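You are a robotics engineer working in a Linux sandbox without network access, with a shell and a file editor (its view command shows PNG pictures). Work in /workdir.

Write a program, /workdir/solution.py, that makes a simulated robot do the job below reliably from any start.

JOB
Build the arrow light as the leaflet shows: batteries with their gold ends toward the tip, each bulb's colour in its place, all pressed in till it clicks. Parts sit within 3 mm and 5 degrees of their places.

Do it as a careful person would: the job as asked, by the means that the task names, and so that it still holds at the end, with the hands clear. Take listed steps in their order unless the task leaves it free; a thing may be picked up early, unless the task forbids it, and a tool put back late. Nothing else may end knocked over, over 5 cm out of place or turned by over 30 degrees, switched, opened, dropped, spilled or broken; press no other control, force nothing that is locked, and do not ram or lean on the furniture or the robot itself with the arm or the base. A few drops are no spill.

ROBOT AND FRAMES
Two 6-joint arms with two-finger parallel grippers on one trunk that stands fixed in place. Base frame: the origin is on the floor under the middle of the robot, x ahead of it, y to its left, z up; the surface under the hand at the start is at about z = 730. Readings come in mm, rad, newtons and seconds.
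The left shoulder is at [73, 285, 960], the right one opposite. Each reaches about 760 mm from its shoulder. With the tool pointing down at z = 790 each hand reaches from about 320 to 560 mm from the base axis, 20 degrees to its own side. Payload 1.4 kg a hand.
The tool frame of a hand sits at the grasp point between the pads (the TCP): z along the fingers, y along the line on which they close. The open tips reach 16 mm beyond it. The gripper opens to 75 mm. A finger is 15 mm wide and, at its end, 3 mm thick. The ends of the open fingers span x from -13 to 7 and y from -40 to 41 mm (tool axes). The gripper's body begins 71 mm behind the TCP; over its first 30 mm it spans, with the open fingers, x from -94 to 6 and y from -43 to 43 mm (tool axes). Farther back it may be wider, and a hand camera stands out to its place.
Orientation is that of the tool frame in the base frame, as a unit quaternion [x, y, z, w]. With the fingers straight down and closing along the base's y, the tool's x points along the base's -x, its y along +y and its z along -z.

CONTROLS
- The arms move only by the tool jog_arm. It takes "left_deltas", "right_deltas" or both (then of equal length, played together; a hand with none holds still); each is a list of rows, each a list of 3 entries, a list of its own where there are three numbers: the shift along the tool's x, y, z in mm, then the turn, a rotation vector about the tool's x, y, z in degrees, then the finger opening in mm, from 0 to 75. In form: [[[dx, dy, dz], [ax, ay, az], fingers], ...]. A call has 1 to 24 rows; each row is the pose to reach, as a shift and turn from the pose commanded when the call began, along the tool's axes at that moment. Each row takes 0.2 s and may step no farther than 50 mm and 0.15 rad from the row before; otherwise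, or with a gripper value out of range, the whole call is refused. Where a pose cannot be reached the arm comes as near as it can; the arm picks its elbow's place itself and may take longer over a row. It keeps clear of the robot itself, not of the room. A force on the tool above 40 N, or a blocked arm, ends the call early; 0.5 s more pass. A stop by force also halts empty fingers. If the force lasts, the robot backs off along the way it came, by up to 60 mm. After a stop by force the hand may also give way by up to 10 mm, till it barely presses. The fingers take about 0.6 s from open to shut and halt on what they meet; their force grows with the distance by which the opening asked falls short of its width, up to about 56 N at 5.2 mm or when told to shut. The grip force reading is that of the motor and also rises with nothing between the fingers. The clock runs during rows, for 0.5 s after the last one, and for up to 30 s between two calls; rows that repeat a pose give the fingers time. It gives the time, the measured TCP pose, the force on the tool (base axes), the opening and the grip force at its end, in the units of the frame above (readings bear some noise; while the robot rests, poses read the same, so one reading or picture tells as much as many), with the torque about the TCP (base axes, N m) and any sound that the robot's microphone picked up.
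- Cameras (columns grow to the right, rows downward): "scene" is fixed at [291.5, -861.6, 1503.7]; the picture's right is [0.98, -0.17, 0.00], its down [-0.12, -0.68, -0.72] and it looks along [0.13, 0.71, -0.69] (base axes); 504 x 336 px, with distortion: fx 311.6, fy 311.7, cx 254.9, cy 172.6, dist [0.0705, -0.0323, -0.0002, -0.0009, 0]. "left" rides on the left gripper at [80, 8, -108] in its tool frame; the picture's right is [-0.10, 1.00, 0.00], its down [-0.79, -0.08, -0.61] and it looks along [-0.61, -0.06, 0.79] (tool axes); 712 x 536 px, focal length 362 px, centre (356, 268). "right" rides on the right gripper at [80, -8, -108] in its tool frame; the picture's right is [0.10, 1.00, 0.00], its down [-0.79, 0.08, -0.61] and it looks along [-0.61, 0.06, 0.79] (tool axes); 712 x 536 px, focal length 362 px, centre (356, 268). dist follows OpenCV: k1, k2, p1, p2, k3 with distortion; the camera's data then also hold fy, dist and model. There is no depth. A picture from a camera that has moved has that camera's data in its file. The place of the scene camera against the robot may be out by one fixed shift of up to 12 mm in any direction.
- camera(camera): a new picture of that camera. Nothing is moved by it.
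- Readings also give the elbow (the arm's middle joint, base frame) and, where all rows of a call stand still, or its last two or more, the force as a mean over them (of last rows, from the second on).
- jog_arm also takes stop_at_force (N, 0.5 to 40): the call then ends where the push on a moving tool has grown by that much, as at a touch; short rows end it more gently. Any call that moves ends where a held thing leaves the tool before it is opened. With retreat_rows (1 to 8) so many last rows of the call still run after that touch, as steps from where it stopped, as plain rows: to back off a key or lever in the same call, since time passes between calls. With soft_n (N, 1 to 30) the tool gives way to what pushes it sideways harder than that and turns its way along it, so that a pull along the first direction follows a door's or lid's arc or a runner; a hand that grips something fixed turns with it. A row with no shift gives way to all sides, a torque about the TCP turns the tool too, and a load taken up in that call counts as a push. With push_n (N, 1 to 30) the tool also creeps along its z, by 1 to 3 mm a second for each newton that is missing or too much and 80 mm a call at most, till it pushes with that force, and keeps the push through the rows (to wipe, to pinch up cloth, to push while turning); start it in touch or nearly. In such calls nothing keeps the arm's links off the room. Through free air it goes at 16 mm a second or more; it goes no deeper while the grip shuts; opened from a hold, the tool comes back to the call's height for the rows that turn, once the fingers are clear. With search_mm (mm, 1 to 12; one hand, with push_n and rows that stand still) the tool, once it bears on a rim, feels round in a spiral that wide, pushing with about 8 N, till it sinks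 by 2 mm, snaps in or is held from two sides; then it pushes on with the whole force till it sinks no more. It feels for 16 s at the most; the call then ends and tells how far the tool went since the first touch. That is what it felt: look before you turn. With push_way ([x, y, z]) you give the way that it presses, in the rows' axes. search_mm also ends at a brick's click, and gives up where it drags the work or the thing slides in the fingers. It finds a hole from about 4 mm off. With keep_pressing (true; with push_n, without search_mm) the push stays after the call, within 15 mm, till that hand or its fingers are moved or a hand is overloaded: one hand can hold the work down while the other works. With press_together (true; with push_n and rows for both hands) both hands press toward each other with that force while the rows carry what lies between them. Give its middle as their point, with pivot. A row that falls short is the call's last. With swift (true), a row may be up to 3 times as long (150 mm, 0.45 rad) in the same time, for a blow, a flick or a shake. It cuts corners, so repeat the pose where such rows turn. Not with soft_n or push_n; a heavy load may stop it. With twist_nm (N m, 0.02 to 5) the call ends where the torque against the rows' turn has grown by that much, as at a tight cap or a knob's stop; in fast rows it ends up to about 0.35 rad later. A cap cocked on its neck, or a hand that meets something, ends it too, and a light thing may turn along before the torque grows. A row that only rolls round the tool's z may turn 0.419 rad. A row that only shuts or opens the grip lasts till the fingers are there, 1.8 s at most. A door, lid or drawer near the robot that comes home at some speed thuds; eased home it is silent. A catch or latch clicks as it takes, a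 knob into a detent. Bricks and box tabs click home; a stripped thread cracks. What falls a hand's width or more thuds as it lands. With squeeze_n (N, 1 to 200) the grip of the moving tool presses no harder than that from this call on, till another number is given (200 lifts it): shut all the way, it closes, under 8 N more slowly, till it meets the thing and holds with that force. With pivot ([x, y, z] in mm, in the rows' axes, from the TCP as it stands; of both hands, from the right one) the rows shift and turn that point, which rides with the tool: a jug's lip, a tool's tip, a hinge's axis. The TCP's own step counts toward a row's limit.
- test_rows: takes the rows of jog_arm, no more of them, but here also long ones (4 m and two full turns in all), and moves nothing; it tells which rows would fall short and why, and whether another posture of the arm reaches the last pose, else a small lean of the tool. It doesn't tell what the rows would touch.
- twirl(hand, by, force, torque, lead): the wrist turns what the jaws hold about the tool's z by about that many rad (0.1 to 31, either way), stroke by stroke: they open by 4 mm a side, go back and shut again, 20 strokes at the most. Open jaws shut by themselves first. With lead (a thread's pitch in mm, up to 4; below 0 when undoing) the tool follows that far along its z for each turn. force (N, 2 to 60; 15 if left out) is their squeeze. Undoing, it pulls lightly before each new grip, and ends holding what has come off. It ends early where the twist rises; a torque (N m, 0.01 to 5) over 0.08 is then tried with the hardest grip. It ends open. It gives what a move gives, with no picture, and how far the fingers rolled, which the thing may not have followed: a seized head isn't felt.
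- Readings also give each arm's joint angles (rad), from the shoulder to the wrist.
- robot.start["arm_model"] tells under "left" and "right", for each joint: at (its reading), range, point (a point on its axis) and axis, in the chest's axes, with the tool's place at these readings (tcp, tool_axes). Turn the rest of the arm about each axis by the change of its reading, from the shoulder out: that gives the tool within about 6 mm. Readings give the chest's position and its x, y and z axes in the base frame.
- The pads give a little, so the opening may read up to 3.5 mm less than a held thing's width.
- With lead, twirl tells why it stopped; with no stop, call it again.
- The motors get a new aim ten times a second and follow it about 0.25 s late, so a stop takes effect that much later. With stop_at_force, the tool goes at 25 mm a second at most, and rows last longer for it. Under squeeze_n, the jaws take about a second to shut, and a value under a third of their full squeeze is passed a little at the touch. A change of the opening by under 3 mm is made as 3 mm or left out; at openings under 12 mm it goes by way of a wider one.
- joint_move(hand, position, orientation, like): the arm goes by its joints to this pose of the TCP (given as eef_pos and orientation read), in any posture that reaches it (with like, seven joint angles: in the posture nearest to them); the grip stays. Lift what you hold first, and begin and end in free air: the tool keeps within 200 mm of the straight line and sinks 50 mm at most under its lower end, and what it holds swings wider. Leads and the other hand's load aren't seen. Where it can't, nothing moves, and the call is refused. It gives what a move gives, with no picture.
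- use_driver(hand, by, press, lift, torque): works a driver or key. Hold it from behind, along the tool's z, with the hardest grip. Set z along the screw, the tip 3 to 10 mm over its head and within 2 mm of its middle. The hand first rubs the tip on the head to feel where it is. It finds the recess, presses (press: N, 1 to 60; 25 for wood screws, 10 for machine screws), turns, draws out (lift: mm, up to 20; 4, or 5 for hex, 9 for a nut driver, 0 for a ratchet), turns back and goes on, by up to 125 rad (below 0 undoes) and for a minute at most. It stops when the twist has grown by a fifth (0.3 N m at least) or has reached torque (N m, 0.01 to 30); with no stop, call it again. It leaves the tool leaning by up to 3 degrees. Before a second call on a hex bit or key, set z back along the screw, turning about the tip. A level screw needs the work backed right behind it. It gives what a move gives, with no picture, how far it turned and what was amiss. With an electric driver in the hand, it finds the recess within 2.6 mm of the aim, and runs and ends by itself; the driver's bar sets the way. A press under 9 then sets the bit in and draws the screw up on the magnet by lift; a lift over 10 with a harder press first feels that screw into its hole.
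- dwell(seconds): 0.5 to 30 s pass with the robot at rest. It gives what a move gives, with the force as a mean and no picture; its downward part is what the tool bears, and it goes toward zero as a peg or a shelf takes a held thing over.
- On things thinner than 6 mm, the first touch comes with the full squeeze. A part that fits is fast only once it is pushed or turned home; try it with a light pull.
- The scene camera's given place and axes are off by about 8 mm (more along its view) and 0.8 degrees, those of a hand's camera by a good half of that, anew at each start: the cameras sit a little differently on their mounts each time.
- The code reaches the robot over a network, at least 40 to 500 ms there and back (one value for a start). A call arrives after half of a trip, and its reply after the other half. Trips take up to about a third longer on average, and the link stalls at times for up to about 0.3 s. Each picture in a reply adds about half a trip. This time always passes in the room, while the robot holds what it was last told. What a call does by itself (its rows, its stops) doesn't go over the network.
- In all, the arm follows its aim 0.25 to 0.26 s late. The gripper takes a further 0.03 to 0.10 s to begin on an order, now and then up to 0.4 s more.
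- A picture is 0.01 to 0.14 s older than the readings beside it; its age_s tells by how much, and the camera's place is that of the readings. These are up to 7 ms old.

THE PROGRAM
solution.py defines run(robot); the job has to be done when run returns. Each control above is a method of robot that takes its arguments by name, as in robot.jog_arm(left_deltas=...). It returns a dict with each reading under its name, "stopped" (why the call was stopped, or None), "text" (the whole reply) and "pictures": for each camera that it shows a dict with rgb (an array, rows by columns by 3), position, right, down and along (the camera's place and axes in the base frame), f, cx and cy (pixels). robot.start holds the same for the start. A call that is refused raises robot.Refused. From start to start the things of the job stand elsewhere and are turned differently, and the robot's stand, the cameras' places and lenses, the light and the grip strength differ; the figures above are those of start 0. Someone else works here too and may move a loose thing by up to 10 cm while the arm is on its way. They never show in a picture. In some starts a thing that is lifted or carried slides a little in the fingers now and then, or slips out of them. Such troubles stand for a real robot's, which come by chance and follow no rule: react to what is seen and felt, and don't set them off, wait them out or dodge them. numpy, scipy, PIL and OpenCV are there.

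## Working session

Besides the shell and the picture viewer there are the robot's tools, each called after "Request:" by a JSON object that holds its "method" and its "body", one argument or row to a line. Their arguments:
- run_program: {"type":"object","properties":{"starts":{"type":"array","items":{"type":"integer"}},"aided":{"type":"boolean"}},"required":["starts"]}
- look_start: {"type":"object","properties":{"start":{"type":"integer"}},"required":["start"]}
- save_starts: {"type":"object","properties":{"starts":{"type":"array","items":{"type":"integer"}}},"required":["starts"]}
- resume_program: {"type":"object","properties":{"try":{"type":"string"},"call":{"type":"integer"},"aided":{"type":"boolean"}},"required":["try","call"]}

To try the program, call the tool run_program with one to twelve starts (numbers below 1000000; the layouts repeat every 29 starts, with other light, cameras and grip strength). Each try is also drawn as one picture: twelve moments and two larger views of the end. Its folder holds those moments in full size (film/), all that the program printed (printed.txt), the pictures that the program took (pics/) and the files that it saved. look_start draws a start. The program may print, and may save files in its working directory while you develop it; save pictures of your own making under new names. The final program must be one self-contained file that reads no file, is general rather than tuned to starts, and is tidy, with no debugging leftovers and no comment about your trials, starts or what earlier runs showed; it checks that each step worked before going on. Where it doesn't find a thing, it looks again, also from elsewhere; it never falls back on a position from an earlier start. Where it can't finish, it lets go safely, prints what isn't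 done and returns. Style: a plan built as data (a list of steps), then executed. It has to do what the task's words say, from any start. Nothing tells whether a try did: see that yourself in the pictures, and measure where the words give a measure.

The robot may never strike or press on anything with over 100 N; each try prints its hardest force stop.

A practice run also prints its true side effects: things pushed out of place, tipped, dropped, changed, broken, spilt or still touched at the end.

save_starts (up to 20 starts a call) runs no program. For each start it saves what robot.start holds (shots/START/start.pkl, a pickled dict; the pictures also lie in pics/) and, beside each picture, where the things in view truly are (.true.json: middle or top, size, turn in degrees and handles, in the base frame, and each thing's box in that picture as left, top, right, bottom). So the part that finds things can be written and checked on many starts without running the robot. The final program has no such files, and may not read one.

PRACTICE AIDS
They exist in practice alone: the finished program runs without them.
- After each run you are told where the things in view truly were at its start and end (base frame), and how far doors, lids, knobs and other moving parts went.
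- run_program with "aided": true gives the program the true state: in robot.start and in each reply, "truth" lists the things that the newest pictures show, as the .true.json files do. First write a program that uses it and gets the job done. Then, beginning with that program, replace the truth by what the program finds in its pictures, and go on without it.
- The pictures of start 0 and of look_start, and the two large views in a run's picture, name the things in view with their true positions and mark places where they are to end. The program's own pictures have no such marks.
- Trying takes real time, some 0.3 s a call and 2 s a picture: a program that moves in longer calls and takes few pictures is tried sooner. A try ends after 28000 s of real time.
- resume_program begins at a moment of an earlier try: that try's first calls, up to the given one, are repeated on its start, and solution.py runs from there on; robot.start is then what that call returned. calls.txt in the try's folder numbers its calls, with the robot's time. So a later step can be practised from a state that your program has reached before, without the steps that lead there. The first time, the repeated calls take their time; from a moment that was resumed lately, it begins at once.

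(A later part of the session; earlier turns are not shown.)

```bash
cd /workdir; wc -l src/*.py; cat src/kin.py src/vis.py
```

```text
   245 src/arm.py
   135 src/cal.py
   112 src/dev.py
   703 src/job.py
   138 src/kin.py
   250 src/parts.py
   214 src/plan.py
   178 src/see.py
   120 src/shapes.py
   295 src/vis.py
  2390 total
"""Builds the arrow light: case, batteries, face, knob, plaque and bulbs, in the leaflet's order.

Lengths are in mm. A pose is a 4x4 matrix in the base frame; many functions also take stacks of poses.
"""
import copy
import itertools
from collections import namedtuple

import cv2
import numpy as np
from scipy.spatial.transform import Rotation as Rot

# ---------------------------------------------------------------- poses and kinematics

UP = np.array([0., 0, 1])
SIDE = {'left': 1, 'right': -1}
LIM = np.array([[-2.583, 3.019], [-1.536, 2.059], [0.035, 3.054], [-1.536, 1.536], [0.035, 3.107], [-2.059, 2.059]])


def unit(v):
    v = np.asarray(v, float)
    return v / np.maximum(np.linalg.norm(v, axis=-1, keepdims=True), 1e-9)


def rotm(v):
    return cv2.Rodrigues(np.asarray(v, float).reshape(3, 1))[0]


def about(axis, degrees):
    angle, i, j = np.radians(degrees), (axis + 1) % 3, (axis + 2) % 3
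    R = np.zeros(np.shape(angle) + (3, 3))
    R[..., axis, axis], R[..., i, i], R[..., j, j] = 1, np.cos(angle), np.cos(angle)
    R[..., j, i], R[..., i, j] = np.sin(angle), -np.sin(angle)
    return R


def rx(degrees):
    return about(0, degrees)


def ry(degrees):
    return about(1, degrees)


def rz(degrees):
    return about(2, degrees)


def down(yaw=0, lean=0, roll=0):
    """The fingers point down and lean toward yaw; the camera is on the side away from yaw."""
    return rz(yaw) @ ry(180 - lean) @ rx(roll)


def onto(a, b):
    """The least turn that takes the direction a to b."""
    axis = np.cross(a, b)
    return rotm(unit(axis) * np.arctan2(np.linalg.norm(axis), np.dot(a, b)))


def heading(v):
    return np.degrees(np.arctan2(v[1], v[0]))


def pose(R=np.eye(3), p=(0, 0, 0)):
    T = np.zeros((np.shape(R)[:-2] or np.shape(p)[:-1]) + (4, 4))
    T[..., :3, :3], T[..., :3, 3], T[..., 3, 3] = R, p, 1
    return T


def turn(R, v):
    return (R @ np.asarray(v, float)[..., None])[..., 0]


def inv(T):
    R = np.swapaxes(T[..., :3, :3], -1, -2)
    return pose(R, -turn(R, T[..., :3, 3]))


def apply(T, X):
    X = np.asarray(X, float) @ np.swapaxes(T[..., :3, :3], -1, -2)
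    return X + (T[:3, 3] if T.ndim == 2 else T[..., None, :3, 3])


def raised(T, height):
    return pose(T[..., :3, :3], T[..., :3, 3] + height * UP)


def pinned(R, point, X):
    """The pose, turned by R, whose own point lies at X."""
    return pose(R, X - turn(R, point))


def nudge(T, x):
    """T after a small turn x[:3] and shift x[3:] in its own frame."""
    return T @ pose(rotm(x[:3]), x[3:])


def gap(T, U):
    """The small turn and shift in T's frame that lead from T to U."""
    D = inv(T) @ U
    return np.r_[Rot.from_matrix(D[:3, :3]).as_rotvec(), D[:3, 3]]


def combinations(*choices):
    """One array for each choice, together running through all their combinations."""
    return np.array(list(itertools.product(*choices)), float).T


def fk(hand, q, jacobian=False, stretch=(0, 0)):
    """The tool's pose at the joint angles q, with the upper arm and the forearm longer by stretch."""
    s = SIDE[hand]
    points = np.array([[x, 300. * s, z] for x, z in [(60, 919), (80, 960), (80, 1224), (20, 1469), (20, 1543), (20, 1543)]])
    points[2:] += stretch[0] * UP
    points[3:] += stretch[1] * unit([-60, 0, 245])
    axes = np.array([[0, 0, -s], [0, 1, 0], [0, 1, 0], [0, 1, 0], [-s, 0, 0], [0, 1, 0.]])
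    R, p, tool = np.eye(3), np.zeros(3), pose(rx(90 * s), points[5] + [44, -166.3 * s, 0])
    for point, axis, angle in zip(points, axes, q):
        point_now, axis_now = R @ point + p, R @ axis
        R = R @ rotm(axis * angle)
        p = point_now - R @ point
        point[:], axis[:] = point_now, axis_now
    T = pose(R, p) @ tool
    return (T, np.vstack([np.cross(axes, T[:3, 3] - points).T, axes.T])) if jacobian else T


def ik(hand, T, stretch=(0, 0)):
    """The joint angles, elbow up, that put the tool at T."""
    s, upper, fore = SIDE[hand], 264 + stretch[0], np.hypot(60, 245) + stretch[1]
    wrist = T[..., :3, 3] - T[..., :3, :3] @ [44, 0, 166.3] - [60, 300 * s, 960]
    swing = np.arctan2(wrist[..., 1], wrist[..., 0])
    R = rz(-np.degrees(swing)) @ T[..., :3, :3]
    pitch, bend = np.arctan2(R[..., 0, 2], R[..., 2, 2]) % (2 * np.pi), np.arccos(np.clip(-s * R[..., 1, 2], -1, 1))
    out, high = np.hypot(wrist[..., 0], wrist[..., 1]) - 20 - 74 * np.sin(pitch), wrist[..., 2] - 74 * np.cos(pitch)
    fold = np.arccos(np.clip((out ** 2 + high ** 2 - upper ** 2 - fore ** 2) / (2 * upper * fore), -1, 1))
    shoulder = np.arctan2(out, high) - np.arctan2(fore * np.sin(fold), upper + fore * np.cos(fold))
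    elbow = fold + np.arctan2(60, 245)
    x = turn(rx(s * np.degrees(bend)) @ ry(-np.degrees(pitch)), R[..., 0])
    return np.stack([-s * swing, shoulder, elbow, pitch - shoulder - elbow, bend, np.arctan2(-x[..., 2], x[..., 0])], -1)
# ---------------------------------------------------------------- pictures and outline fitting

def ring(r, z, n=32, at=(0, 0)):
    a = (np.arange(n) + .5) * 2 * np.pi / n
    return np.c_[at[0] + r * np.cos(a), at[1] + r * np.sin(a), np.full(n, float(z))]


def inset(poly, d):
    """The counter-clockwise polygon with every side moved inward by d."""
    t = unit(np.roll(poly, -1, 0) - poly)
    n = np.c_[-t[:, 1], t[:, 0]]
    m = np.roll(n, 1, 0)
    return poly + d * (n + m) / (1 + (n * m).sum(1, keepdims=True))


def at_height(poly, z):
    return np.c_[poly, np.full(len(poly), float(z))]


class Shape:
    """Edge samples of a rigid thing, with the convex solids that may hide them.

    Each sample has a point, a tangent, a direction toward the side on which its colour channel is
    the higher one (zero where that depends on the light) and the channel's number."""

    def __init__(self):
        self.rows = np.zeros((0, 10))
        self.planes, self.blocks = np.zeros((0, 14, 4)), []

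    def line(self, a, b, side, channel, step=5.):
        a, b = np.array(a, float), np.array(b, float)
        n = max(1, int(round(np.linalg.norm(b - a) / step)))
        P = a + (b - a) * ((np.arange(n) + .5) / n)[:, None]
        self.rows = np.vstack([self.rows, np.c_[P, np.tile(np.r_[unit(b - a), side, channel], (n, 1))]])

    def outline(self, poly, z, inward, channel, step=5.):
        P = at_height(poly, z)
        for a, b in zip(P, np.roll(P, -1, 0)):
            self.line(a, b, inward * np.cross([0, 0, 1], unit(b - a)), channel, step)

    def circle(self, at, r, z, inward, channel, n=16):
        out = ring(1, 0, n)
        self.rows = np.vstack([self.rows, np.c_[ring(r, z, n, at), np.cross([0, 0, 1], out), -inward * out, np.full(n, channel)]])

    def prism(self, poly, z0, z1):
        t = unit(np.roll(poly, -1, 0) - poly)
        n = np.c_[t[:, 1], -t[:, 0], np.zeros(len(t))]
        planes = np.vstack([np.c_[n, (n[:, :2] * poly).sum(1)], [0, 0, -1, -z0]] + [[0, 0, 1, z1]] * (13 - len(t)))
        self.planes = np.concatenate([self.planes, planes[None]])
        self.blocks.append(at_height(poly, z1))

    def post(self, at, r, z0, z1):
        self.prism(ring(r, 0, 12, at)[:, :2], z0, z1)

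    def wall(self, poly, thick, z0, z1):
        inner = inset(poly, thick)
        for i in range(len(poly)):
            self.prism(np.array([poly[i - 1], poly[i], inner[i], inner[i - 1]]), z0, z1)

    def hidden(self, P, eye):
        """Which of the points are behind a solid, seen from eye (all in the thing's frame)."""
        if not len(self.planes) or not len(P):
            return np.zeros(len(P), bool)
        n, d = self.planes[..., :3], self.planes[..., 3] - .25
        rate = np.einsum('mkj,nj->nmk', n, P - eye)
        t = (d - n @ eye) / np.where(np.abs(rate) < 1e-9, 1e-9, rate)
        enter = np.where(rate <= -1e-9, t, -np.inf).max(2)
        leave = np.where(rate > -1e-9, t, np.inf).min(2)
        return ((enter < leave) & (enter < 1) & (leave > 0)).any(1)

    def samples(self, view, T):
        """Visible samples as (points, normals in the picture, signed flags, channels); T: thing to camera."""
        P, t, side, channel = self.rows[:, :3], self.rows[:, 3:6], self.rows[:, 6:9], self.rows[:, 9].astype(int)
        px = view.pixels(apply(T, P))
        along = view.pixels(apply(T, P + .5 * t)) - px
        normal = unit(np.c_[-along[:, 1], along[:, 0]])
        sign = ((view.pixels(apply(T, P + .5 * side)) - px) * normal).sum(1)
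        normal[sign < 0] *= -1
        ok = view.free(px) & (apply(T, P)[:, 2] > 40) & (np.linalg.norm(along, axis=1) > .1)
        ok[ok] = ~self.hidden(P[ok], inv(T)[:3, 3])
        return P[ok], normal[ok], np.abs(sign[ok]) > 1e-6, channel[ok]


class Slab:
    """The silhouette of an upright slab with that outline."""

    def __init__(self, outline, height):
        self.outline, self.height = outline, height

    def samples(self, view, T):
        shape, eye = Shape(), inv(T)[:3, 3]
        shape.wall(self.outline, 3, 0, self.height)
        for a, b in zip(self.outline, np.roll(self.outline, -1, 0)):
            inward = np.cross([0, 0, 1], unit([*(b - a), 0]))
            z = self.height * ((eye[:2] - a) @ inward[:2] > 0)
            shape.line((*a, z), (*b, z), inward, GREY, 8.)
        return shape.samples(view, T)


GREY, TEAL, RED, YELLOW, BLUE, ANY = range(6)
TABLE_COLOUR = np.array([163., 167, 181])
COLOURS = {  # ranges of hue, saturation and value
    'red': (340, 375, .5, 1, 40, 999), 'yellow': (42, 68, .43, 1, 50, 999), 'blue': (195, 222, .45, 1, 40, 999),
    'navy': (222, 245, .33, 1, 25, 999), 'gold': (25, 48, .64, 1, 40, 999), 'teal': (150, 197, .2, 1, 25, 999),
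    'pink': (335, 375, .2, 1, 60, 999), 'wood': (20, 48, .13, .6, 90, 999), 'dark': (0, 360, 0, .5, 0, 85), 'dim': (0, 360, 0, .5, 0, 122),
    'white': (0, 360, 0, .06, 140, 999), 'table': (200, 260, .045, .22, 100, 999)}


class View:
    """One picture, balanced so that the table has its usual colour."""

    def __init__(self, picture, white):
        self.f, self.centre = picture['f'], np.array([picture['cx'], picture['cy']]) - .5
        self.mask = np.ones(picture['rgb'].shape[:2], bool)
        self.im = cv2.GaussianBlur(picture['rgb'].astype(np.float32), (0, 0), .7) * np.float32(TABLE_COLOUR / white)
        self.camera, self.tool, self.classes = np.eye(4), np.eye(4), None

    def colour(self, name):
        """Where the picture shows that colour."""
        if self.classes is None:
            h, s, v = cv2.cvtColor(self.im, cv2.COLOR_RGB2HSV).transpose(2, 0, 1)
            self.classes = {name: ((h - h0) % 360 <= h1 - h0) & (s >= s0) & (s <= s1) & (v >= v0) & (v <= v1)
                            for name, (h0, h1, s0, s1, v0, v1) in COLOURS.items()}
        return self.classes[name] & self.mask

    def without(self, things):
        """The view with those things, given as (blocks, pose), left out."""
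        covered, rest = np.zeros(self.mask.shape, np.uint8), copy.copy(self)
        for X in (apply(inv(self.camera) @ T, block) for blocks, T in things for block in blocks):
            if X[:, 2].min() > 20:
                cv2.fillConvexPoly(covered, cv2.convexHull(np.round(np.clip(self.pixels(X), -2000, 2000)).astype(np.int32)), 1)
        rest.mask = self.mask & (cv2.dilate(covered, np.ones((7, 7), np.uint8)) == 0)
        return rest

    def from_tool(self, mount, opening):
        """The view with the tool's frame in place of the base's."""
        view = copy.copy(self)
        view.camera, view.mask = mount, finger_mask(self, mount, opening, 3)
        return view

    def distance(self, X):
        return np.linalg.norm(X - self.camera[:3, 3])

    def sees(self, X):
        """The pixels of points of the base frame."""
        return self.pixels(apply(inv(self.camera), X))

    def on_level(self, px, z):
        """Where the pixels' rays meet the level z."""
        way = self.rays(px) @ self.camera[:3, :3].T
        return self.camera[:3, 3] + way * (z - self.camera[2, 3]) / np.minimum(way[..., 2:], -1e-3)

    def pixels(self, X):
        return X[..., :2] / np.maximum(X[..., 2:], 1.) * self.f + self.centre

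    def rays(self, px):
        px = np.asarray(px, float)
        return np.concatenate([(px - self.centre) / self.f, np.ones(px.shape[:-1] + (1,))], -1)

    def free(self, px):
        h, w = self.mask.shape
        i = np.round(np.clip(px, -1, 9999)).astype(int)
        ok = (i[:, 0] > 3) & (i[:, 1] > 3) & (i[:, 0] < w - 4) & (i[:, 1] < h - 4)
        ok[ok] = self.mask[i[ok, 1], i[ok, 0]]
        return ok

    def edges(self, px, normal, signed, channel, reach):
        """Offsets (pixels along the normals) and strengths of the best edges near px."""
        s = np.arange(-reach - 1, reach + 1.01, .5)
        tangent = np.c_[-normal[:, 1], normal[:, 0]]
        strip = 0
        for k in (-1., 0., 1.):
            at = ((px + k * tangent)[:, None] + s[None, :, None] * normal[:, None]).astype(np.float32)
            strip = strip + cv2.remap(self.im, at[..., 0], at[..., 1], cv2.INTER_LINEAR, borderMode=cv2.BORDER_REPLICATE) / 3
        slope = strip[:, 2:] - strip[:, :-2]
        mix = np.array([[.33, .34, .33], [-1, .7, .3], [1, -.6, -.4], [.4, .6, -1], [-.8, -.2, 1], [0, 0, 0]])
        g = np.einsum('nsc,nc->ns', slope, mix[channel])
        g = np.where(signed[:, None], g, np.abs(g))
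        g = np.where((channel == ANY)[:, None], np.linalg.norm(slope, axis=2) / 1.5, g)
        mid, s = g[:, 1:-1], s[2:-2]
        peak = (mid >= g[:, :-2]) & (mid > g[:, 2:]) & (mid > 2.5)
        score = np.where(peak, np.minimum(np.abs(mid), 40) ** .5 * np.exp(-.5 * (s / (.8 * reach)) ** 2), 0)
        k, i = score.argmax(1), np.arange(len(px))
        a, b, c = g[i, k], g[i, k + 1], g[i, k + 2]
        return s[k] + .25 * (a - c) / np.minimum(a - 2 * b + c, -1e-6), np.where(score[i, k] > 0, b, 0)


def edge_equations(view, shape, T, reach):
    """Normal equations for nudging T (thing to camera) onto the picture's edges, and each sample's hit."""
    P, normal, signed, channel = shape.samples(view, T)
    if len(P) < 4:
        return np.zeros((6, 6)), np.zeros(6), np.zeros(0, bool)
    X = apply(T, P)
    off, strength = view.edges(view.pixels(X), normal, signed, channel, reach)
    grad = np.c_[normal, -(normal * X[:, :2]).sum(1) / X[:, 2]] * (view.f / X[:, 2:]) @ T[:3, :3]
    J = np.c_[np.cross(P, grad), grad]
    w = np.minimum(strength / 12, 1) / (1 + (off / (.3 * reach)) ** 2) ** 2
    return (J.T * w) @ J, (J.T * w) @ off, (strength > 0) & (np.abs(off) < 1.2)


def fit(sights, shape, T, doubt, reaches=(8, 8, 5, 5, 3, 3, 2, 2)):
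    """Fits a thing's pose to the edges in sights, a list of (view, pose of its camera).

    doubt is the inverse covariance of the first guess T. Gives the pose, the share and the number of
    samples that lie on edges, and what the pictures alone say as an inverse covariance."""
    first = T
    for reach in reaches:
        parts = [edge_equations(view, shape, inv(C) @ T, reach) for view, C in sights]
        H, g = sum(p[0] for p in parts), sum(p[1] for p in parts)
        T = nudge(T, np.linalg.solve(H + doubt, 1.3 * g + doubt @ gap(T, first)))
    hits = np.concatenate([p[2] for p in parts])
    return T, hits.mean() if len(hits) else 0., int(hits.sum()), H


def spread(turn, shift):
    """Inverse covariance from the spreads of the turn (degrees) and of the shift (mm)."""
    return np.diag(np.r_[np.radians(turn) * np.ones(3), shift * np.ones(3)] ** -2.)


def outer_spread(T, turns, shifts):
    """The same for a thing at T, with the spreads given about and along the axes of T's outer frame."""
    R = np.kron(np.eye(2), T[:3, :3])
    return R.T @ spread(turns, shifts) @ R


def lathe(profile, n=32):
    return np.vstack([ring(r, z, n) for r, z in profile])


class Body:
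    """A thing that is seen by its silhouette: one or two convex parts as (points, channel, sign).

    sign tells whether the channel is higher (1) or lower (-1) inside; the second part lies below
    the level z = split and the first above it."""

    def __init__(self, parts, split=0., edges=None):
        self.parts, self.split, self.edges = parts, split, edges
        self.blocks = [part[0] for part in parts]

    def hulls(self, view, T):
        out = []
        for P, _, _ in self.parts:
            px = view.pixels(apply(T, P))
            order = cv2.convexHull(px.astype(np.float32), returnPoints=False)[:, 0]
            out.append((P[order], px[order]))
        return out

    def samples(self, view, T):
        hulls, out = self.hulls(view, T), []
        front = int(inv(T)[2, 3] < self.split)
        for k, ((P, px), (_, channel, sign)) in enumerate(zip(hulls, self.parts)):
            step = np.roll(px, -1, 0) - px
            lengths = np.maximum(np.linalg.norm(step, axis=1), 1e-9)
            ends = np.cumsum(lengths)
            s = np.linspace(0, ends[-1], int(np.clip(ends[-1] / 3, 12, 120)), endpoint=False)
            i = np.minimum(np.searchsorted(ends, s), len(P) - 1)
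            Q = P[i] + (1 - (ends[i] - s) / lengths[i])[:, None] * (np.roll(P, -1, 0)[i] - P[i])
            at, inward = view.pixels(apply(T, Q)), unit(np.c_[-step[i, 1], step[i, 0]])
            ok, channels, signs = view.free(at), np.full(len(Q), channel), np.full(len(Q), sign)
            if len(hulls) > 1:
                depth = depth_inside(hulls[1 - k][1], at)
                over = (depth > 1.5) & (k == front)
                ok &= over | (depth < -1.5)
                channels[over], signs[over] = (channel, sign) if k == 0 else (self.parts[0][1], -self.parts[0][2])
            out.append((Q[ok], (inward * np.where(signs < 0, -1, 1)[:, None])[ok], signs[ok] != 0, channels[ok]))
        if self.edges is not None:
            out.append(self.edges.samples(view, T))
        return tuple(np.concatenate(column) for column in zip(*out))

    def patch(self, view, T):
        """Where the picture should show each part."""
        image = np.zeros(view.mask.shape, np.uint8)
        layers = list(enumerate(self.hulls(view, T), 1))
        for k, (_, px) in layers[::1 if inv(T)[2, 3] < self.split else -1]:
            cv2.fillConvexPoly(image, np.round(np.clip(px, -2000, 2000) * 8).astype(np.int32), k, shift=3)
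        return image


def evidence(sights, shape, T, reach=2):
    """For each visible edge sample, how well an edge in the picture bears it out (0 to 1), and its point."""
    found = []
    for view, C in sights:
        P, normal, signed, channel = shape.samples(view, inv(C) @ T)
        if len(P):
            off, strength = view.edges(view.pixels(apply(inv(C) @ T, P)), normal, signed, channel, reach)
            found.append(np.c_[np.minimum(strength / 14, 1) * np.exp(-(off / reach) ** 2), P])
    found = np.vstack(found) if found else np.zeros((0, 4))
    return found[:, 0], found[:, 1:]


def depth_inside(hull, px):
    """How far the pixels are inside a convex polygon (below zero outside)."""
    step = unit(np.roll(hull, -1, 0) - hull)
    inward = np.c_[-step[:, 1], step[:, 0]]
    return (px @ inward.T - (hull * inward).sum(1)).min(1)
```

```bash
cd /workdir; cat src/shapes.py src/cal.py src/arm.py
```

```text
# ---------------------------------------------------------------- the kit (mm; x toward the arrow's tip)

ARROW = np.array([[-142.5, -55], [27.5, -55], [27.5, -100], [142.5, 0], [27.5, 100], [27.5, 55], [-142.5, 55]])
SOCKETS = [(u, v) for u in (-114.5, -64.5, -14.5) for v in (33, -33)] + [(49.5, 52), (49.5, -52), (105.5, 0)]
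CRADLES = [(-93.5, 0), (-35.5, 0)]
SHAFT = (52.5, 0)
PEGS = [(-99.5, 0), (-29.5, 0)]
HOLDERS = [(-110 + 55 * i, -80) for i in range(5)] + [(-82.5 + 55 * i, -28) for i in range(4)]
CASE_RIM, SOCKET_TOP, FACE_PLATE, FACE_RIM, BOARD_TOP, HOLDER_TOP = 34., 42., 4., 18., 9., 23.6


def oblong(at, half_x, half_y):
    return np.array(at) + np.array([[-1, -1], [1, -1], [1, 1], [-1, 1]]) * [half_x, half_y]


def add_sockets(shape):
    for at in SOCKETS:
        shape.circle(at, 6., SOCKET_TOP - .55, -1, GREY)
        shape.circle(at, 9.55, SOCKET_TOP, 1, GREY)
        shape.post(at, 9.5, 0, SOCKET_TOP - .6)


def add_face(shape, z):
    shape.wall(ARROW, 3, z, z + FACE_RIM)
    shape.prism(ARROW[[0, 1, 5, 6]], z, z + FACE_PLATE)
    shape.prism(ARROW[2:5], z, z + FACE_PLATE)
    shape.outline(ARROW, z + FACE_RIM, 1, TEAL)
    shape.outline(inset(ARROW, 3), z + FACE_RIM, -1, GREY)
    shape.outline(ARROW, z, 1, TEAL)


def case_shape():
    shape = Shape()
    shape.wall(ARROW, 3, 0, CASE_RIM)
    shape.outline(ARROW, CASE_RIM, 0, GREY)
    shape.outline(inset(ARROW, 3), CASE_RIM, -1, GREY)
    shape.outline(ARROW, .8, -1, GREY)
    add_sockets(shape)
    shape.circle(SHAFT, 8, 38.3, 1, GREY)
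    shape.post(SHAFT, 8, 0, 38)
    shape.blocks += [ring(3, 48, 8, SHAFT), at_height(ARROW[[0, 1, 5, 6]], 10)]
    shape.blocks += [at_height(oblong((u + du, dv), 3, 1.5), 21.4) for u, _ in CRADLES for du in (-13, 13) for dv in (-9.2, 9.2)]
    return shape


def face_shape():
    shape = Shape()
    add_face(shape, 0)
    for at in SOCKETS:
        shape.circle(at, 10.1, FACE_PLATE, -1, TEAL)
    shape.circle(SHAFT, 8.55, FACE_PLATE, -1, TEAL)
    return shape


def closed_shape():
    shape = Shape()
    add_face(shape, CASE_RIM)
    shape.wall(ARROW, 3, 0, CASE_RIM)
    shape.outline(ARROW, .8, -1, GREY)
    add_sockets(shape)
    return shape


def board_shape():
    shape = Shape()
    shape.outline(oblong((0, 0), 145, 110), BOARD_TOP, 1, YELLOW, 7.)
    for at in HOLDERS:
        shape.circle(at, 6.3, HOLDER_TOP, -1, GREY)
        shape.circle(at, 10.9, HOLDER_TOP, 0, GREY)
        shape.post(at, 10.9, 0, HOLDER_TOP - .2)
    shape.blocks += [at_height(oblong((0, 0), 145, 110), BOARD_TOP)] + [ring(3.5, 16, 8, (u, 30)) for u in (50, 120)]
    shape.blocks += [at_height(oblong((u, 30), 16, 11), 20) for u in (-100, -25)]
    return shape


GLOBE = [(5.6, -14), (8.1, -12.9), (10.3, -11), (12, -7.4), (12.75, -4), (12.85, 0), (12.65, 4), (11.8, 7.4),
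         (10.1, 10.2), (7.9, 12.3), (5, 13.7), (.5, 14.5)]
STEM = [(4.4, -32.5), (5.6, -31.3), (5.6, -14)]
STEM_BLOCKS = [lathe([(5.6, z - 6), (5.6, z)], 12) for z in (-14, -20, -26)]
BATTERY = [(7, -25), (7, 24)]
KNOB = [(10.55, -10), (10.55, 7), (9.7, 9.6)]
LETTERS = [(-34.5, -7.5, -34.5, 7.5, 1.6), (-21.9, -7.5, -18, 3, 1.55), (-10.4, -7.5, -14.2, 3, 1.55), (-5.05, -7.5, -5.05, 7.5, 1.6),
           (5.6, -7.5, 1.9, -1.8, 1.55), (9, 6.55, 21, 6.55, 1.25), (15.1, -7.5, 15.1, 5, 1.6), (29.4, -7.5, 29.4, -1.5, 1.6),
           (27.7, 2, 24.3, 7.3, 1.5), (31.1, 2, 34.5, 7.3, 1.5), (-32.5, 6.55, -27.5, 6.55, 1.25), (-3, 6.55, 2, 6.55, 1.25)]


def plaque_shape():
    shape = Shape()
    for s in (-1, 1):
        shape.line((-47, 14 * s, 7), (47, 14 * s, 7), (0, 0, 0), ANY, 4.)
        shape.line((52 * s, -9, 7), (52 * s, 9, 7), (0, 0, 0), ANY, 2.)
        for x0, y0, x1, y1, half in LETTERS:
            side = s * np.cross([0, 0, 1], unit([x1 - x0, y1 - y0, 0]))
            shape.line((x0, y0, 7) - half * side, (x1, y1, 7) - half * side, side, RED, 2.)
    shape.blocks = [np.vstack([at_height(oblong((x, 0), 13, 14), z) for z in (-7, 7)]) for x in (-39, -13, 13, 39)]
    return shape


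def knob_shape():
    ends = Shape()
    ends.circle((0, 0), 7.3, 10, 1, GREY, 24)
    ends.circle((0, 0), 3.9, -10, -1, GREY, 24)
    ends.post((0, 0), 9.7, -9.9, 9.9)
    return Body([(lathe(KNOB), GREY, -1)], edges=ends)


COLOUR_CHANNEL = {'red': RED, 'yellow': YELLOW, 'blue': BLUE}
SHAPES = {'battery': Body([(lathe([(7, 10), BATTERY[1]]), YELLOW, 1), (lathe([BATTERY[0], (7, 10)]), BLUE, 1)], 10),
          'face': face_shape(), 'plaque': plaque_shape(), 'knob': knob_shape(),
          **{kind: Body([(lathe(GLOBE), channel, 1), (lathe(STEM), ANY, 0)], -14) for kind, channel in COLOUR_CHANNEL.items()}}
GLOBES = {kind: Body([(lathe(GLOBE), channel, 1)]) for kind, channel in COLOUR_CHANNEL.items()}
FACE_BOARD = [at_height(oblong((0, 0), 155, 115), BOARD_TOP), at_height(oblong((0, 0), 125, 50), 21)]
CASE_FOOT = at_height(np.vstack([a + np.outer(np.linspace(0, 1, 14), b - a) * size + a * (size - 1)
                                 for a, b in zip(ARROW, np.roll(ARROW, -1, 0)) for size in (1, .66, .33)]), 3)
ROUND = ('battery', 'knob', *COLOUR_CHANNEL)
LYING = {'battery': pose(ry(90), (0, 0, 7)), 'plaque': pose(p=(0, 0, 7)), 'knob': pose(p=(0, 0, 10)),
         **{kind: pose(ry(75), (0, 0, 12.9)) for kind in COLOUR_CHANNEL}}
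FEET = {'battery': [(0, 0, z) for z in (0, -12, 12, -23, 23)], 'knob': [(0, 0, 0)],
        'plaque': [(0, 0, 0)] + [(x, y, 0) for x in (-48, -24, 0, 24, 48) for y in (-11, 11)],
        **{kind: [(0, 0, z) for z in (0, -18, -24, -30)] for kind in COLOUR_CHANNEL}}
# ---------------------------------------------------------------- self-calibration

TABLE = 730.
MOUNT = {'left': pose(rotm(np.radians([-28.45, -31.35, 91.75])), [79.4, 7.9, -108.2]),
         'right': pose(rotm(np.radians([-30.56, -27.71, 81.07])), [79.7, -7.9, -106.8])}
FINGER_BACK = [(6.3, 15.5), (-4.5, 15.5), (-9.9, 10), (-14.3, 5), (-18.3, 0), (-23.5, -8), (-28.5, -18), (-31.8, -28), (-36, -40)]
FINGER_THICK = [(2.85, 14), (4.4, 5), (6.1, -5), (7.5, -12), (10.6, -20), (13.9, -28), (17.5, -36)]


def finger_shape(opening):
    shape = Shape()
    for s in (-1, 1):
        y = s * opening / 2
        for a, b in zip(FINGER_BACK[:6], FINGER_BACK[1:]):
            shape.line((a[0], y, a[1]), (b[0], y, b[1]), (0, -s, 0), GREY, 1.5)
        for a, b in zip(FINGER_THICK[:5], FINGER_THICK[1:]):
            shape.line((6.3, y + s * a[0], a[1]), (6.3, y + s * b[0], b[1]), (0, s, 0), GREY, 1.5)
        shape.line((6.3, y + s * .6, 15.1), (6.3, y + s * 2.2, 15.1), (0, 0, 1), GREY, .4)
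    return shape


def finger_mask(view, mount, opening, margin):
    """True where the picture is free of the gripper."""
    mask = np.ones(view.mask.shape, np.uint8)
    polygons = [[(8, y, -60) for y in (-75, 75)] + [(8, y, -104) for y in (75, -75)]]
    for s in (-1, 1):
        y = s * opening / 2
        outer = [(6.3, y + s * t, z) for t, z in [(2.5, 15.5)] + FINGER_THICK + [(26, -50), (30, -62)]]
        polygons.append(outer + [(-45, y, -62)] + [(x, y, z) for x, z in FINGER_BACK[::-1]])
        polygons.append(outer + [(6.3, y, -62), (6.3, y, 15.5)])
    for polygon in polygons:
        cv2.fillPoly(mask, [np.round(view.pixels(apply(inv(mount), polygon))).astype(np.int32)], 0)
    mask[470:] = 0
    return cv2.erode(mask, cv2.getStructuringElement(cv2.MORPH_ELLIPSE, (2 * margin + 1,) * 2)) > 0


class Calibration:
    """A Kalman filter over each arm's errors and the places of the large flat things.

    An arm has fixed joint offsets, a slack that renews itself as the arm travels, an error of its camera's
    mount, a shift and a tilt of its base, and errors of its links' lengths. A thing has a turn and a place."""

    SLACK = np.radians([.28, .21, .28, .42, .35, .35])
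    ARM, SIZE = 25, 59

    def __init__(self):
        self.at = {'left': 0, 'right': 25, 'case': 50, 'face': 53, 'board': 56}
        usual = [np.r_[0, .01, np.zeros(19), .005 * s, -.016, -1, -1.7] for s in SIDE.values()]
        spreads = np.r_[np.radians([.6, .6, .6, 3.2, 1.5, 2.5]), self.SLACK, np.radians([.35] * 3), 3.5, 3.5, 6, 2.5, 2, 2, .006, .008, 2.5, 2]
        self.x, self.P = np.r_[usual[0], usual[1], np.zeros(9)], np.diag(np.r_[spreads, spreads, np.ones(9)] ** 2)
        self.ahead = {hand: np.array([400, 300 * s, 800.]) for hand, s in SIDE.items()}
        self.lever = {hand: fk(hand, ik(hand, pose(down(), self.ahead[hand])), True)[1][:3] for hand in SIDE}
        self.height, self.last = {}, {}

    def errors(self, hand, x=None):
        return (self.x if x is None else x)[self.at[hand]:self.at[hand] + self.ARM]

    def offset(self, hand, x=None):
        return self.errors(hand, x)[:6] + self.errors(hand, x)[6:12]

    def base(self, hand, x=None):
        """The readings are about right in place for a hand straight ahead, whatever the offsets and the tilt."""
        errors = self.errors(hand, x)
        return pinned(rotm([*errors[21:23], 0]), self.ahead[hand], self.ahead[hand] + errors[18:21] - self.lever[hand] @ errors[:6])

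    def mount(self, hand, x=None):
        return nudge(MOUNT[hand], self.errors(hand, x)[12:18])

    def tool(self, hand, q, x=None):
        return self.base(hand, x) @ fk(hand, q + self.offset(hand, x), stretch=self.errors(hand, x)[23:])

    def joints(self, hand, T):
        """The joint readings that put the tool at T."""
        return ik(hand, inv(self.base(hand)) @ T, self.errors(hand)[23:]) - self.offset(hand)

    def camera(self, hand, q, x=None):
        return self.tool(hand, q, x) @ self.mount(hand, x)

    def thing(self, name, x=None):
        x, i = self.x if x is None else x, self.at[name]
        return pose(rotm([0, 0, x[i]]), [x[i + 1], x[i + 2], self.height[name]])

    def place(self, name, T, turn=10., shift=30.):
        """Starts a thing's estimate anew."""
        s = slice(self.at[name], self.at[name] + 3)
        self.height[name] = T[2, 3]
        self.x[s] = np.arctan2(T[1, 0], T[0, 0]), T[0, 3], T[1, 3]
        self.P[s], self.P[:, s] = 0, 0
        self.P[s, s] = np.diag([np.radians(turn), shift, shift]) ** 2

    def loosen(self, name, turn, shift):
        """Allows that the thing was nudged."""
        s = slice(self.at[name], self.at[name] + 3)
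        self.P[s, s] += np.diag([np.radians(turn), shift, shift]) ** 2

    def travel(self, hand, q):
        s = slice(self.at[hand] + 6, self.at[hand] + 12)
        keep = .95 * np.exp(-np.linalg.norm(q - self.last.get(hand, q)) / .7)
        self.last[hand] = q
        self.x[s] *= keep
        self.P[s] *= keep
        self.P[:, s] *= keep
        self.P[s, s] += np.diag(self.SLACK ** 2) * (1 - keep ** 2)

    def linear(self, model, hand, name, x):
        T, J = model(x), np.zeros((6, self.SIZE))
        used = list(range(self.at[hand], self.at[hand] + self.ARM)) + (list(range(self.at[name], self.at[name] + 3)) if name else [])
        for i in used:
            J[:, i] = gap(T, model(x + 1e-5 * np.eye(self.SIZE)[i])) / 1e-5
        return T, J

    def learn(self, model, hand, name, seen, told, gate=np.inf):
        """Takes in that model(x) was seen as seen, with the inverse covariance told."""
        noise = np.linalg.inv(told + spread(30, 200)) * 4 + np.linalg.inv(spread(.03, .1))
        x = self.x
        for _ in range(3):
            T, J = self.linear(model, hand, name, x)
            miss = gap(T, seen) + J @ (x - self.x)
            S = J @ self.P @ J.T + noise
            gain = np.linalg.solve(S, J @ self.P).T
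            x = self.x + gain @ miss
        surprise = miss @ np.linalg.solve(S, miss)
        if surprise > gate:
            return False
        self.x, self.P = x, self.P - gain @ S @ gain.T
        self.P = (self.P + self.P.T) / 2
        return True

    def sighting(self, hand, q, name):
        return lambda x: inv(self.camera(hand, q, x)) @ self.thing(name, x)

    def doubt(self, hand, q, T, turn, shift):
        """The inverse covariance with which a camera expects a thing that lies flat somewhere near T."""
        J = self.linear(lambda x: inv(self.camera(hand, q, x)) @ T, hand, None, self.x)[1]
        return np.linalg.inv(J @ self.P @ J.T + np.linalg.inv(spread([.1, .1, turn], [shift, shift, .3])))
# ---------------------------------------------------------------- moving an arm

STIFFNESS = np.array([80., 80, 80, 10, 10, 10])
LAG = np.array([7.5, 20, 14, 23, 16.5, 13]) / 1000
RUN_UP = np.array([5, 4, 4, 6, 6, 6]) / 1000
HAND = np.array([(x, s * y, z) for s in (-1, 1) for x, y, z in
                 [(0, 24, 16), (-96, 50, -68), (10, 66, -66), (-96, 60, -190), (78, 32, -80), (114, 32, -108), (100, 32, -140)]])
CLEAR = TABLE + 90
STAND_FRONT, STAND_UNDER, STAND_TOP, LEAFLET = 182., 815., 925., 680.
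REST = {'left': pose(down(40), [230, 470, 960]), 'right': pose(down(-40), [230, -470, 960])}


class Failed(Exception):
    """A move or a step did not work out."""


class Lost(Failed):
    """A thing was not found anywhere on the table."""


def camera_pose(picture):
    axes = np.array([picture['right'], picture['down'], picture['along']]).T
    return pose(Rot.from_matrix(axes).as_matrix(), picture['position'])


def in_room(T, floor=TABLE - 20):
    """Whether the hand is above floor and off the robot's stand, and its body short of the leaflet, which leans back."""
    x, y, z = np.moveaxis(apply(T, HAND), -1, 0)
    return ((z > floor) & ((x > STAND_FRONT) | (z > STAND_TOP)) & ((x < LEAFLET + .45 * (z - TABLE)) | (y < -200) | (HAND[:, 2] > 0))).all(-1)


class Arm:
    """Drives one soft arm by joint angles, leading each joint by the lag that friction causes."""

    def __init__(self, robot, hand, calibration):
        self.robot, self.hand, self.cal = robot, hand, calibration
        self.opening, self.aim, self.sure, self.clicks = 75., None, False, 0
        self.trim = np.array([np.zeros(6), np.zeros(6), [0, -.009, -.005, 0, 0, 0]])
        self.bear()
        self.take(robot.start)
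        self.bracket = inv(fk(hand, self.q)) @ camera_pose(robot.start['pictures'][hand])

    def bear(self, points=(), weight=0., centre=(0, 0, 0)):
        """Notes what the hand carries, in the tool's frame."""
        self.bulk, self.burden = np.vstack([HAND, *points]), (weight, centre)

    def take(self, reply):
        self.reply = reply
        self.clicks += 'snap' in str(reply.get('heard'))
        read = pose(Rot.from_quat(reply[self.hand + '_orientation']).as_matrix(), reply[self.hand + '_eef_pos'])
        self.q = ik(self.hand, read)
        self.width, self.force = reply[self.hand + '_gripper_width'], np.array(reply[self.hand + '_ft_force'])

    def picture(self):
        """Takes a picture; its camera's place is also the freshest reading of the joints."""
        reply = self.robot.camera(camera=self.hand)
        picture = reply['pictures'][self.hand]
        self.clicks += 'snap' in str(reply.get('heard'))
        self.q = ik(self.hand, camera_pose(picture) @ inv(self.bracket))
        return picture, self.q, self.width

    def at(self, q):
        return self.cal.tool(self.hand, q)

    @property
    def pose(self):
        return self.at(self.q)

    def joints(self, T):
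        return self.cal.joints(self.hand, T)

    def margin(self, T):
        """How far the joints are from their limits, and the elbow from straight, with the tool at T."""
        q = self.joints(T)
        return np.minimum(np.minimum(q - LIM[:, 0], LIM[:, 1] - q).min(-1), q[..., 2] - .45)

    def sync(self, q=None):
        """Tells the arm an absolute aim, from which later rows count."""
        q = np.clip(self.q if q is None else q, LIM[:, 0] + .06, LIM[:, 1] - .06)
        T = fk(self.hand, q)
        try:
            self.take(self.robot.joint_move(hand=self.hand, position=T[:3, 3].tolist(), like=np.insert(q, 2, 0).tolist(),
                                            orientation=Rot.from_matrix(T[:3, :3]).as_quat().tolist()))
        except self.robot.Refused:
            self.aim = self.q if self.aim is None else self.aim
            return False
        self.aim, self.sure = (self.q, False) if self.reply['stopped'] else (q, True)
        return self.sure

    def jog(self, steps, **options):
        """Sends rows of turns and shifts; gives why the arm did not get to their end, or None."""
        rows = [[s[3:].tolist(), np.degrees(s[:3]).tolist(), float(self.opening)] for s in steps]
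        try:
            self.take(self.robot.jog_arm(**{self.hand + '_deltas': rows}, **options))
        except self.robot.Refused as refusal:
            return str(refusal)
        return self.reply['stopped'] or ('out of reach' if 'out of reach' in self.reply['text'] else None)

    def play(self, aims):
        """Goes through the joint aims; gives why the arm did not get to their end, or None."""
        path, last = [], self.aim
        for q in aims:
            q = np.clip(q, LIM[:, 0] + .055, LIM[:, 1] - .055)
            step = gap(fk(self.hand, last), fk(self.hand, q))
            n = int(max(np.linalg.norm(step[:3]) / .135, np.linalg.norm(step[3:]) / 44)) + 1
            path += [last + (q - last) * (i + 1) / n for i in range(n)]
            last = q
        while path:
            part, path = path[:24], path[24:]
            trouble = self.jog([gap(fk(self.hand, self.aim), fk(self.hand, q)) for q in part])
            if trouble:
                self.aim, self.sure = self.q, False
                return trouble
            self.aim = part[-1]
        return None

    def lead(self, q, way):
        """How far each joint's aim has to be ahead of q as it moves that way (1, -1 or 0); friction grows with the load."""
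        sag, lag = self.sag(q), LAG.copy()
        lag[1] *= np.linalg.norm(fk(self.hand, q)[:2, 3] - [60, 300 * SIDE[self.hand]]) / 350
        return sag + way * (lag + .55 * np.abs(sag)) + self.trim[way, range(6)]

    def follow(self, path, hold=1):
        """Follows joint angles, each joint led in the way that it moves."""
        aims, last, way = [], self.q, np.zeros(6, int)
        for q in path:
            moving = np.abs(q - last) > .0015
            way, last = np.where(moving, np.sign(q - last), way).astype(int), np.where(moving, q, last)
            aims.append(q + self.lead(q, way))
        return self.play(aims + aims[-1:] * hold)

    def line(self, start, end, step):
        """Joint angles along the straight way between two poses of the tool."""
        d = gap(start, end)
        n = int(max(np.linalg.norm(d[3:]), np.linalg.norm(d[:3]) * 220) / step) + 1
        way = np.array([nudge(start, d * (i + 1) / n) for i in range(n)])
        if self.margin(way).min() < -.1:
            raise Failed('out of reach')
        return list(self.joints(way))

    def move(self, T, step=20.):
        """Goes straight to T, step mm a row."""
        trouble = self.follow(self.line(self.pose, T, step), 2)
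        if trouble:
            raise Failed(trouble)

    def reach(self, T, step):
        """Goes straight to T and makes up for a miss, learning from it, unless the hand bears on something."""
        for _ in range(3):
            start = self.q
            self.move(T, step)
            if self.force[2] > 3.5:
                return
            moved = np.where(np.abs(self.q - start) > .003, np.sign(self.q - start), 0).astype(int)
            self.trim[moved, range(6)] += .7 * np.clip(self.joints(T) - self.q, -.015, .015) * np.abs(moved)
            self.trim = np.clip(self.trim, -.016, .016)
            if np.linalg.norm((self.pose - T)[:3, 3]) < 2 + self.burden[0] / 3:
                return

    def descend(self, T, high, low):
        """Comes down over T from high to low. Each joint takes a run-up, so that friction errs alike every time."""
        path = self.joints(raised(T, np.linspace(high, low, 5)[:, None]))
        start = path[0] - np.where(path[-1] - path[0] < -.0015, -1, 1) * RUN_UP
        if trouble := self.follow(self.line(self.pose, raised(T, high), 7) + [start, start, path[0], *path], 2):
            raise Failed(trouble)

    def above(self, q):
        """q, or the joint angles nearby at which the hand and its load clear all things."""
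        T = self.at(q)
        x, _, z = apply(T, self.bulk).T
        lack = (np.interp(x, [STAND_FRONT - 22, STAND_FRONT], [STAND_TOP, CLEAR]) - z).max()
        if lack <= 0:
            return q
        inward = unit([60 - T[0, 3], 300 * SIDE[self.hand] - T[1, 3], 0])
        choices = pose(T[:3, :3], T[:3, 3] + lack * UP + np.outer([0, 10, 20, 40, 60], inward))
        return self.joints(choices[np.minimum(self.margin(choices), .03).argmax()])

    def travel(self, T):
        """Goes up, across and down to T."""
        if self.margin(T) < .02:
            raise Failed('out of reach')
        if not self.sure:
            if self.aim is not None:
                self.play([self.above(self.q)])
            self.sync()
        goal = self.joints(T)
        a, b = self.above(self.q), self.above(goal)
        n = int(max(np.abs(b - a) / [.085, .1, .1, .12, .12, .12])) + 1
        rise = [] if a is self.q else self.line(self.pose, self.at(a), 25)
        fall = [] if b is goal else self.line(self.at(b), T, 20)
        trouble = self.follow(rise + [self.above(a + (b - a) * (i + 1) / n) for i in range(n)] + fall)
        if trouble == 'out of reach' and self.sync(b):
            trouble = self.follow(self.line(self.pose, T, 20))
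        if trouble:
            raise Failed(trouble)
        self.sync(self.aim)

    def grip(self, opening):
        self.opening = opening
        self.play([self.aim] * 4)

    def load(self, force, point, q):
        """The lead of the joints that pushes down with force at a point of the tool."""
        T, J = fk(self.hand, q + self.cal.offset(self.hand), True)
        return J.T @ np.r_[-UP, np.cross(T[:3, :3] @ point, -UP)] * force / 1000 / STIFFNESS

    def sag(self, q):
        """The lead that bears what the hand carries."""
        return -self.load(*self.burden, q)

    def press(self, T, point, force):
        """Presses down with a point of the tool, on the vertical through the pose T."""
        T = raised(T, self.pose[2, 3] - T[2, 3])
        q, lower = self.joints(T), self.joints(raised(T, -2))
        return self.play([q + self.load(force, point, q) + self.sag(q) + .8 * LAG * np.sign(lower - q)] * 3)

    def push(self, force, **search):
        """Lets the robot's own force control push down, and feel round for a hole if so told."""
        way = fk(self.hand, self.q + self.cal.offset(self.hand))[:3, :3].T @ -UP
        self.jog(np.zeros((3, 6)), push_n=force, push_way=way.tolist(), **search)
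        self.aim, self.sure = self.q, False

    def ease(self):
        """Stops pressing."""
        if self.sure:
            self.play([self.q + self.sag(self.q)] * 2)
        else:
            self.sync(self.q + self.sag(self.q))

    def viewpoint(self, target, distance, spin=None, unlike=None):
        """A tool pose from which the camera sees target ahead of the fingers.

        spin is the wanted turn of the hand, unlike a direction of view from which to keep away."""
        target = np.asarray(target, float)
        lean, roll, twist, far = combinations((-10, 0, 10, 20, 30, 40, 50), (-15, 0, 15), range(-90, 91, 30), (1, 1.25, 1.6))
        R = rz(heading(target[:2] - [60, 300 * SIDE[self.hand]])) @ ry(-lean) @ rx(roll) @ down(twist)
        sight = ry(-19)[:, 2]
        T = pinned(R, self.cal.mount(self.hand)[:3, 3] + np.outer(far * distance, sight), target)
        cost = 3 * np.arccos(-(R @ sight)[:, 2]) ** 2 + 4 * (far - 1) + .25 * np.abs(self.joints(T) - self.q).max(1)
        cost += 0 if spin is None else np.abs(twist - spin) / 30
        cost += 0 if unlike is None else 8 * np.maximum(0, .5 - np.arccos(np.minimum(1, R @ sight @ unlike)))
        cost[(self.margin(T) < .16) | ~in_room(T) | (apply(T, self.bulk)[..., 2].min(1) < CLEAR - 5)] = np.inf
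        if np.isinf(cost.min()):
            raise Failed('no place to look from')
        return T[cost.argmin()]
```

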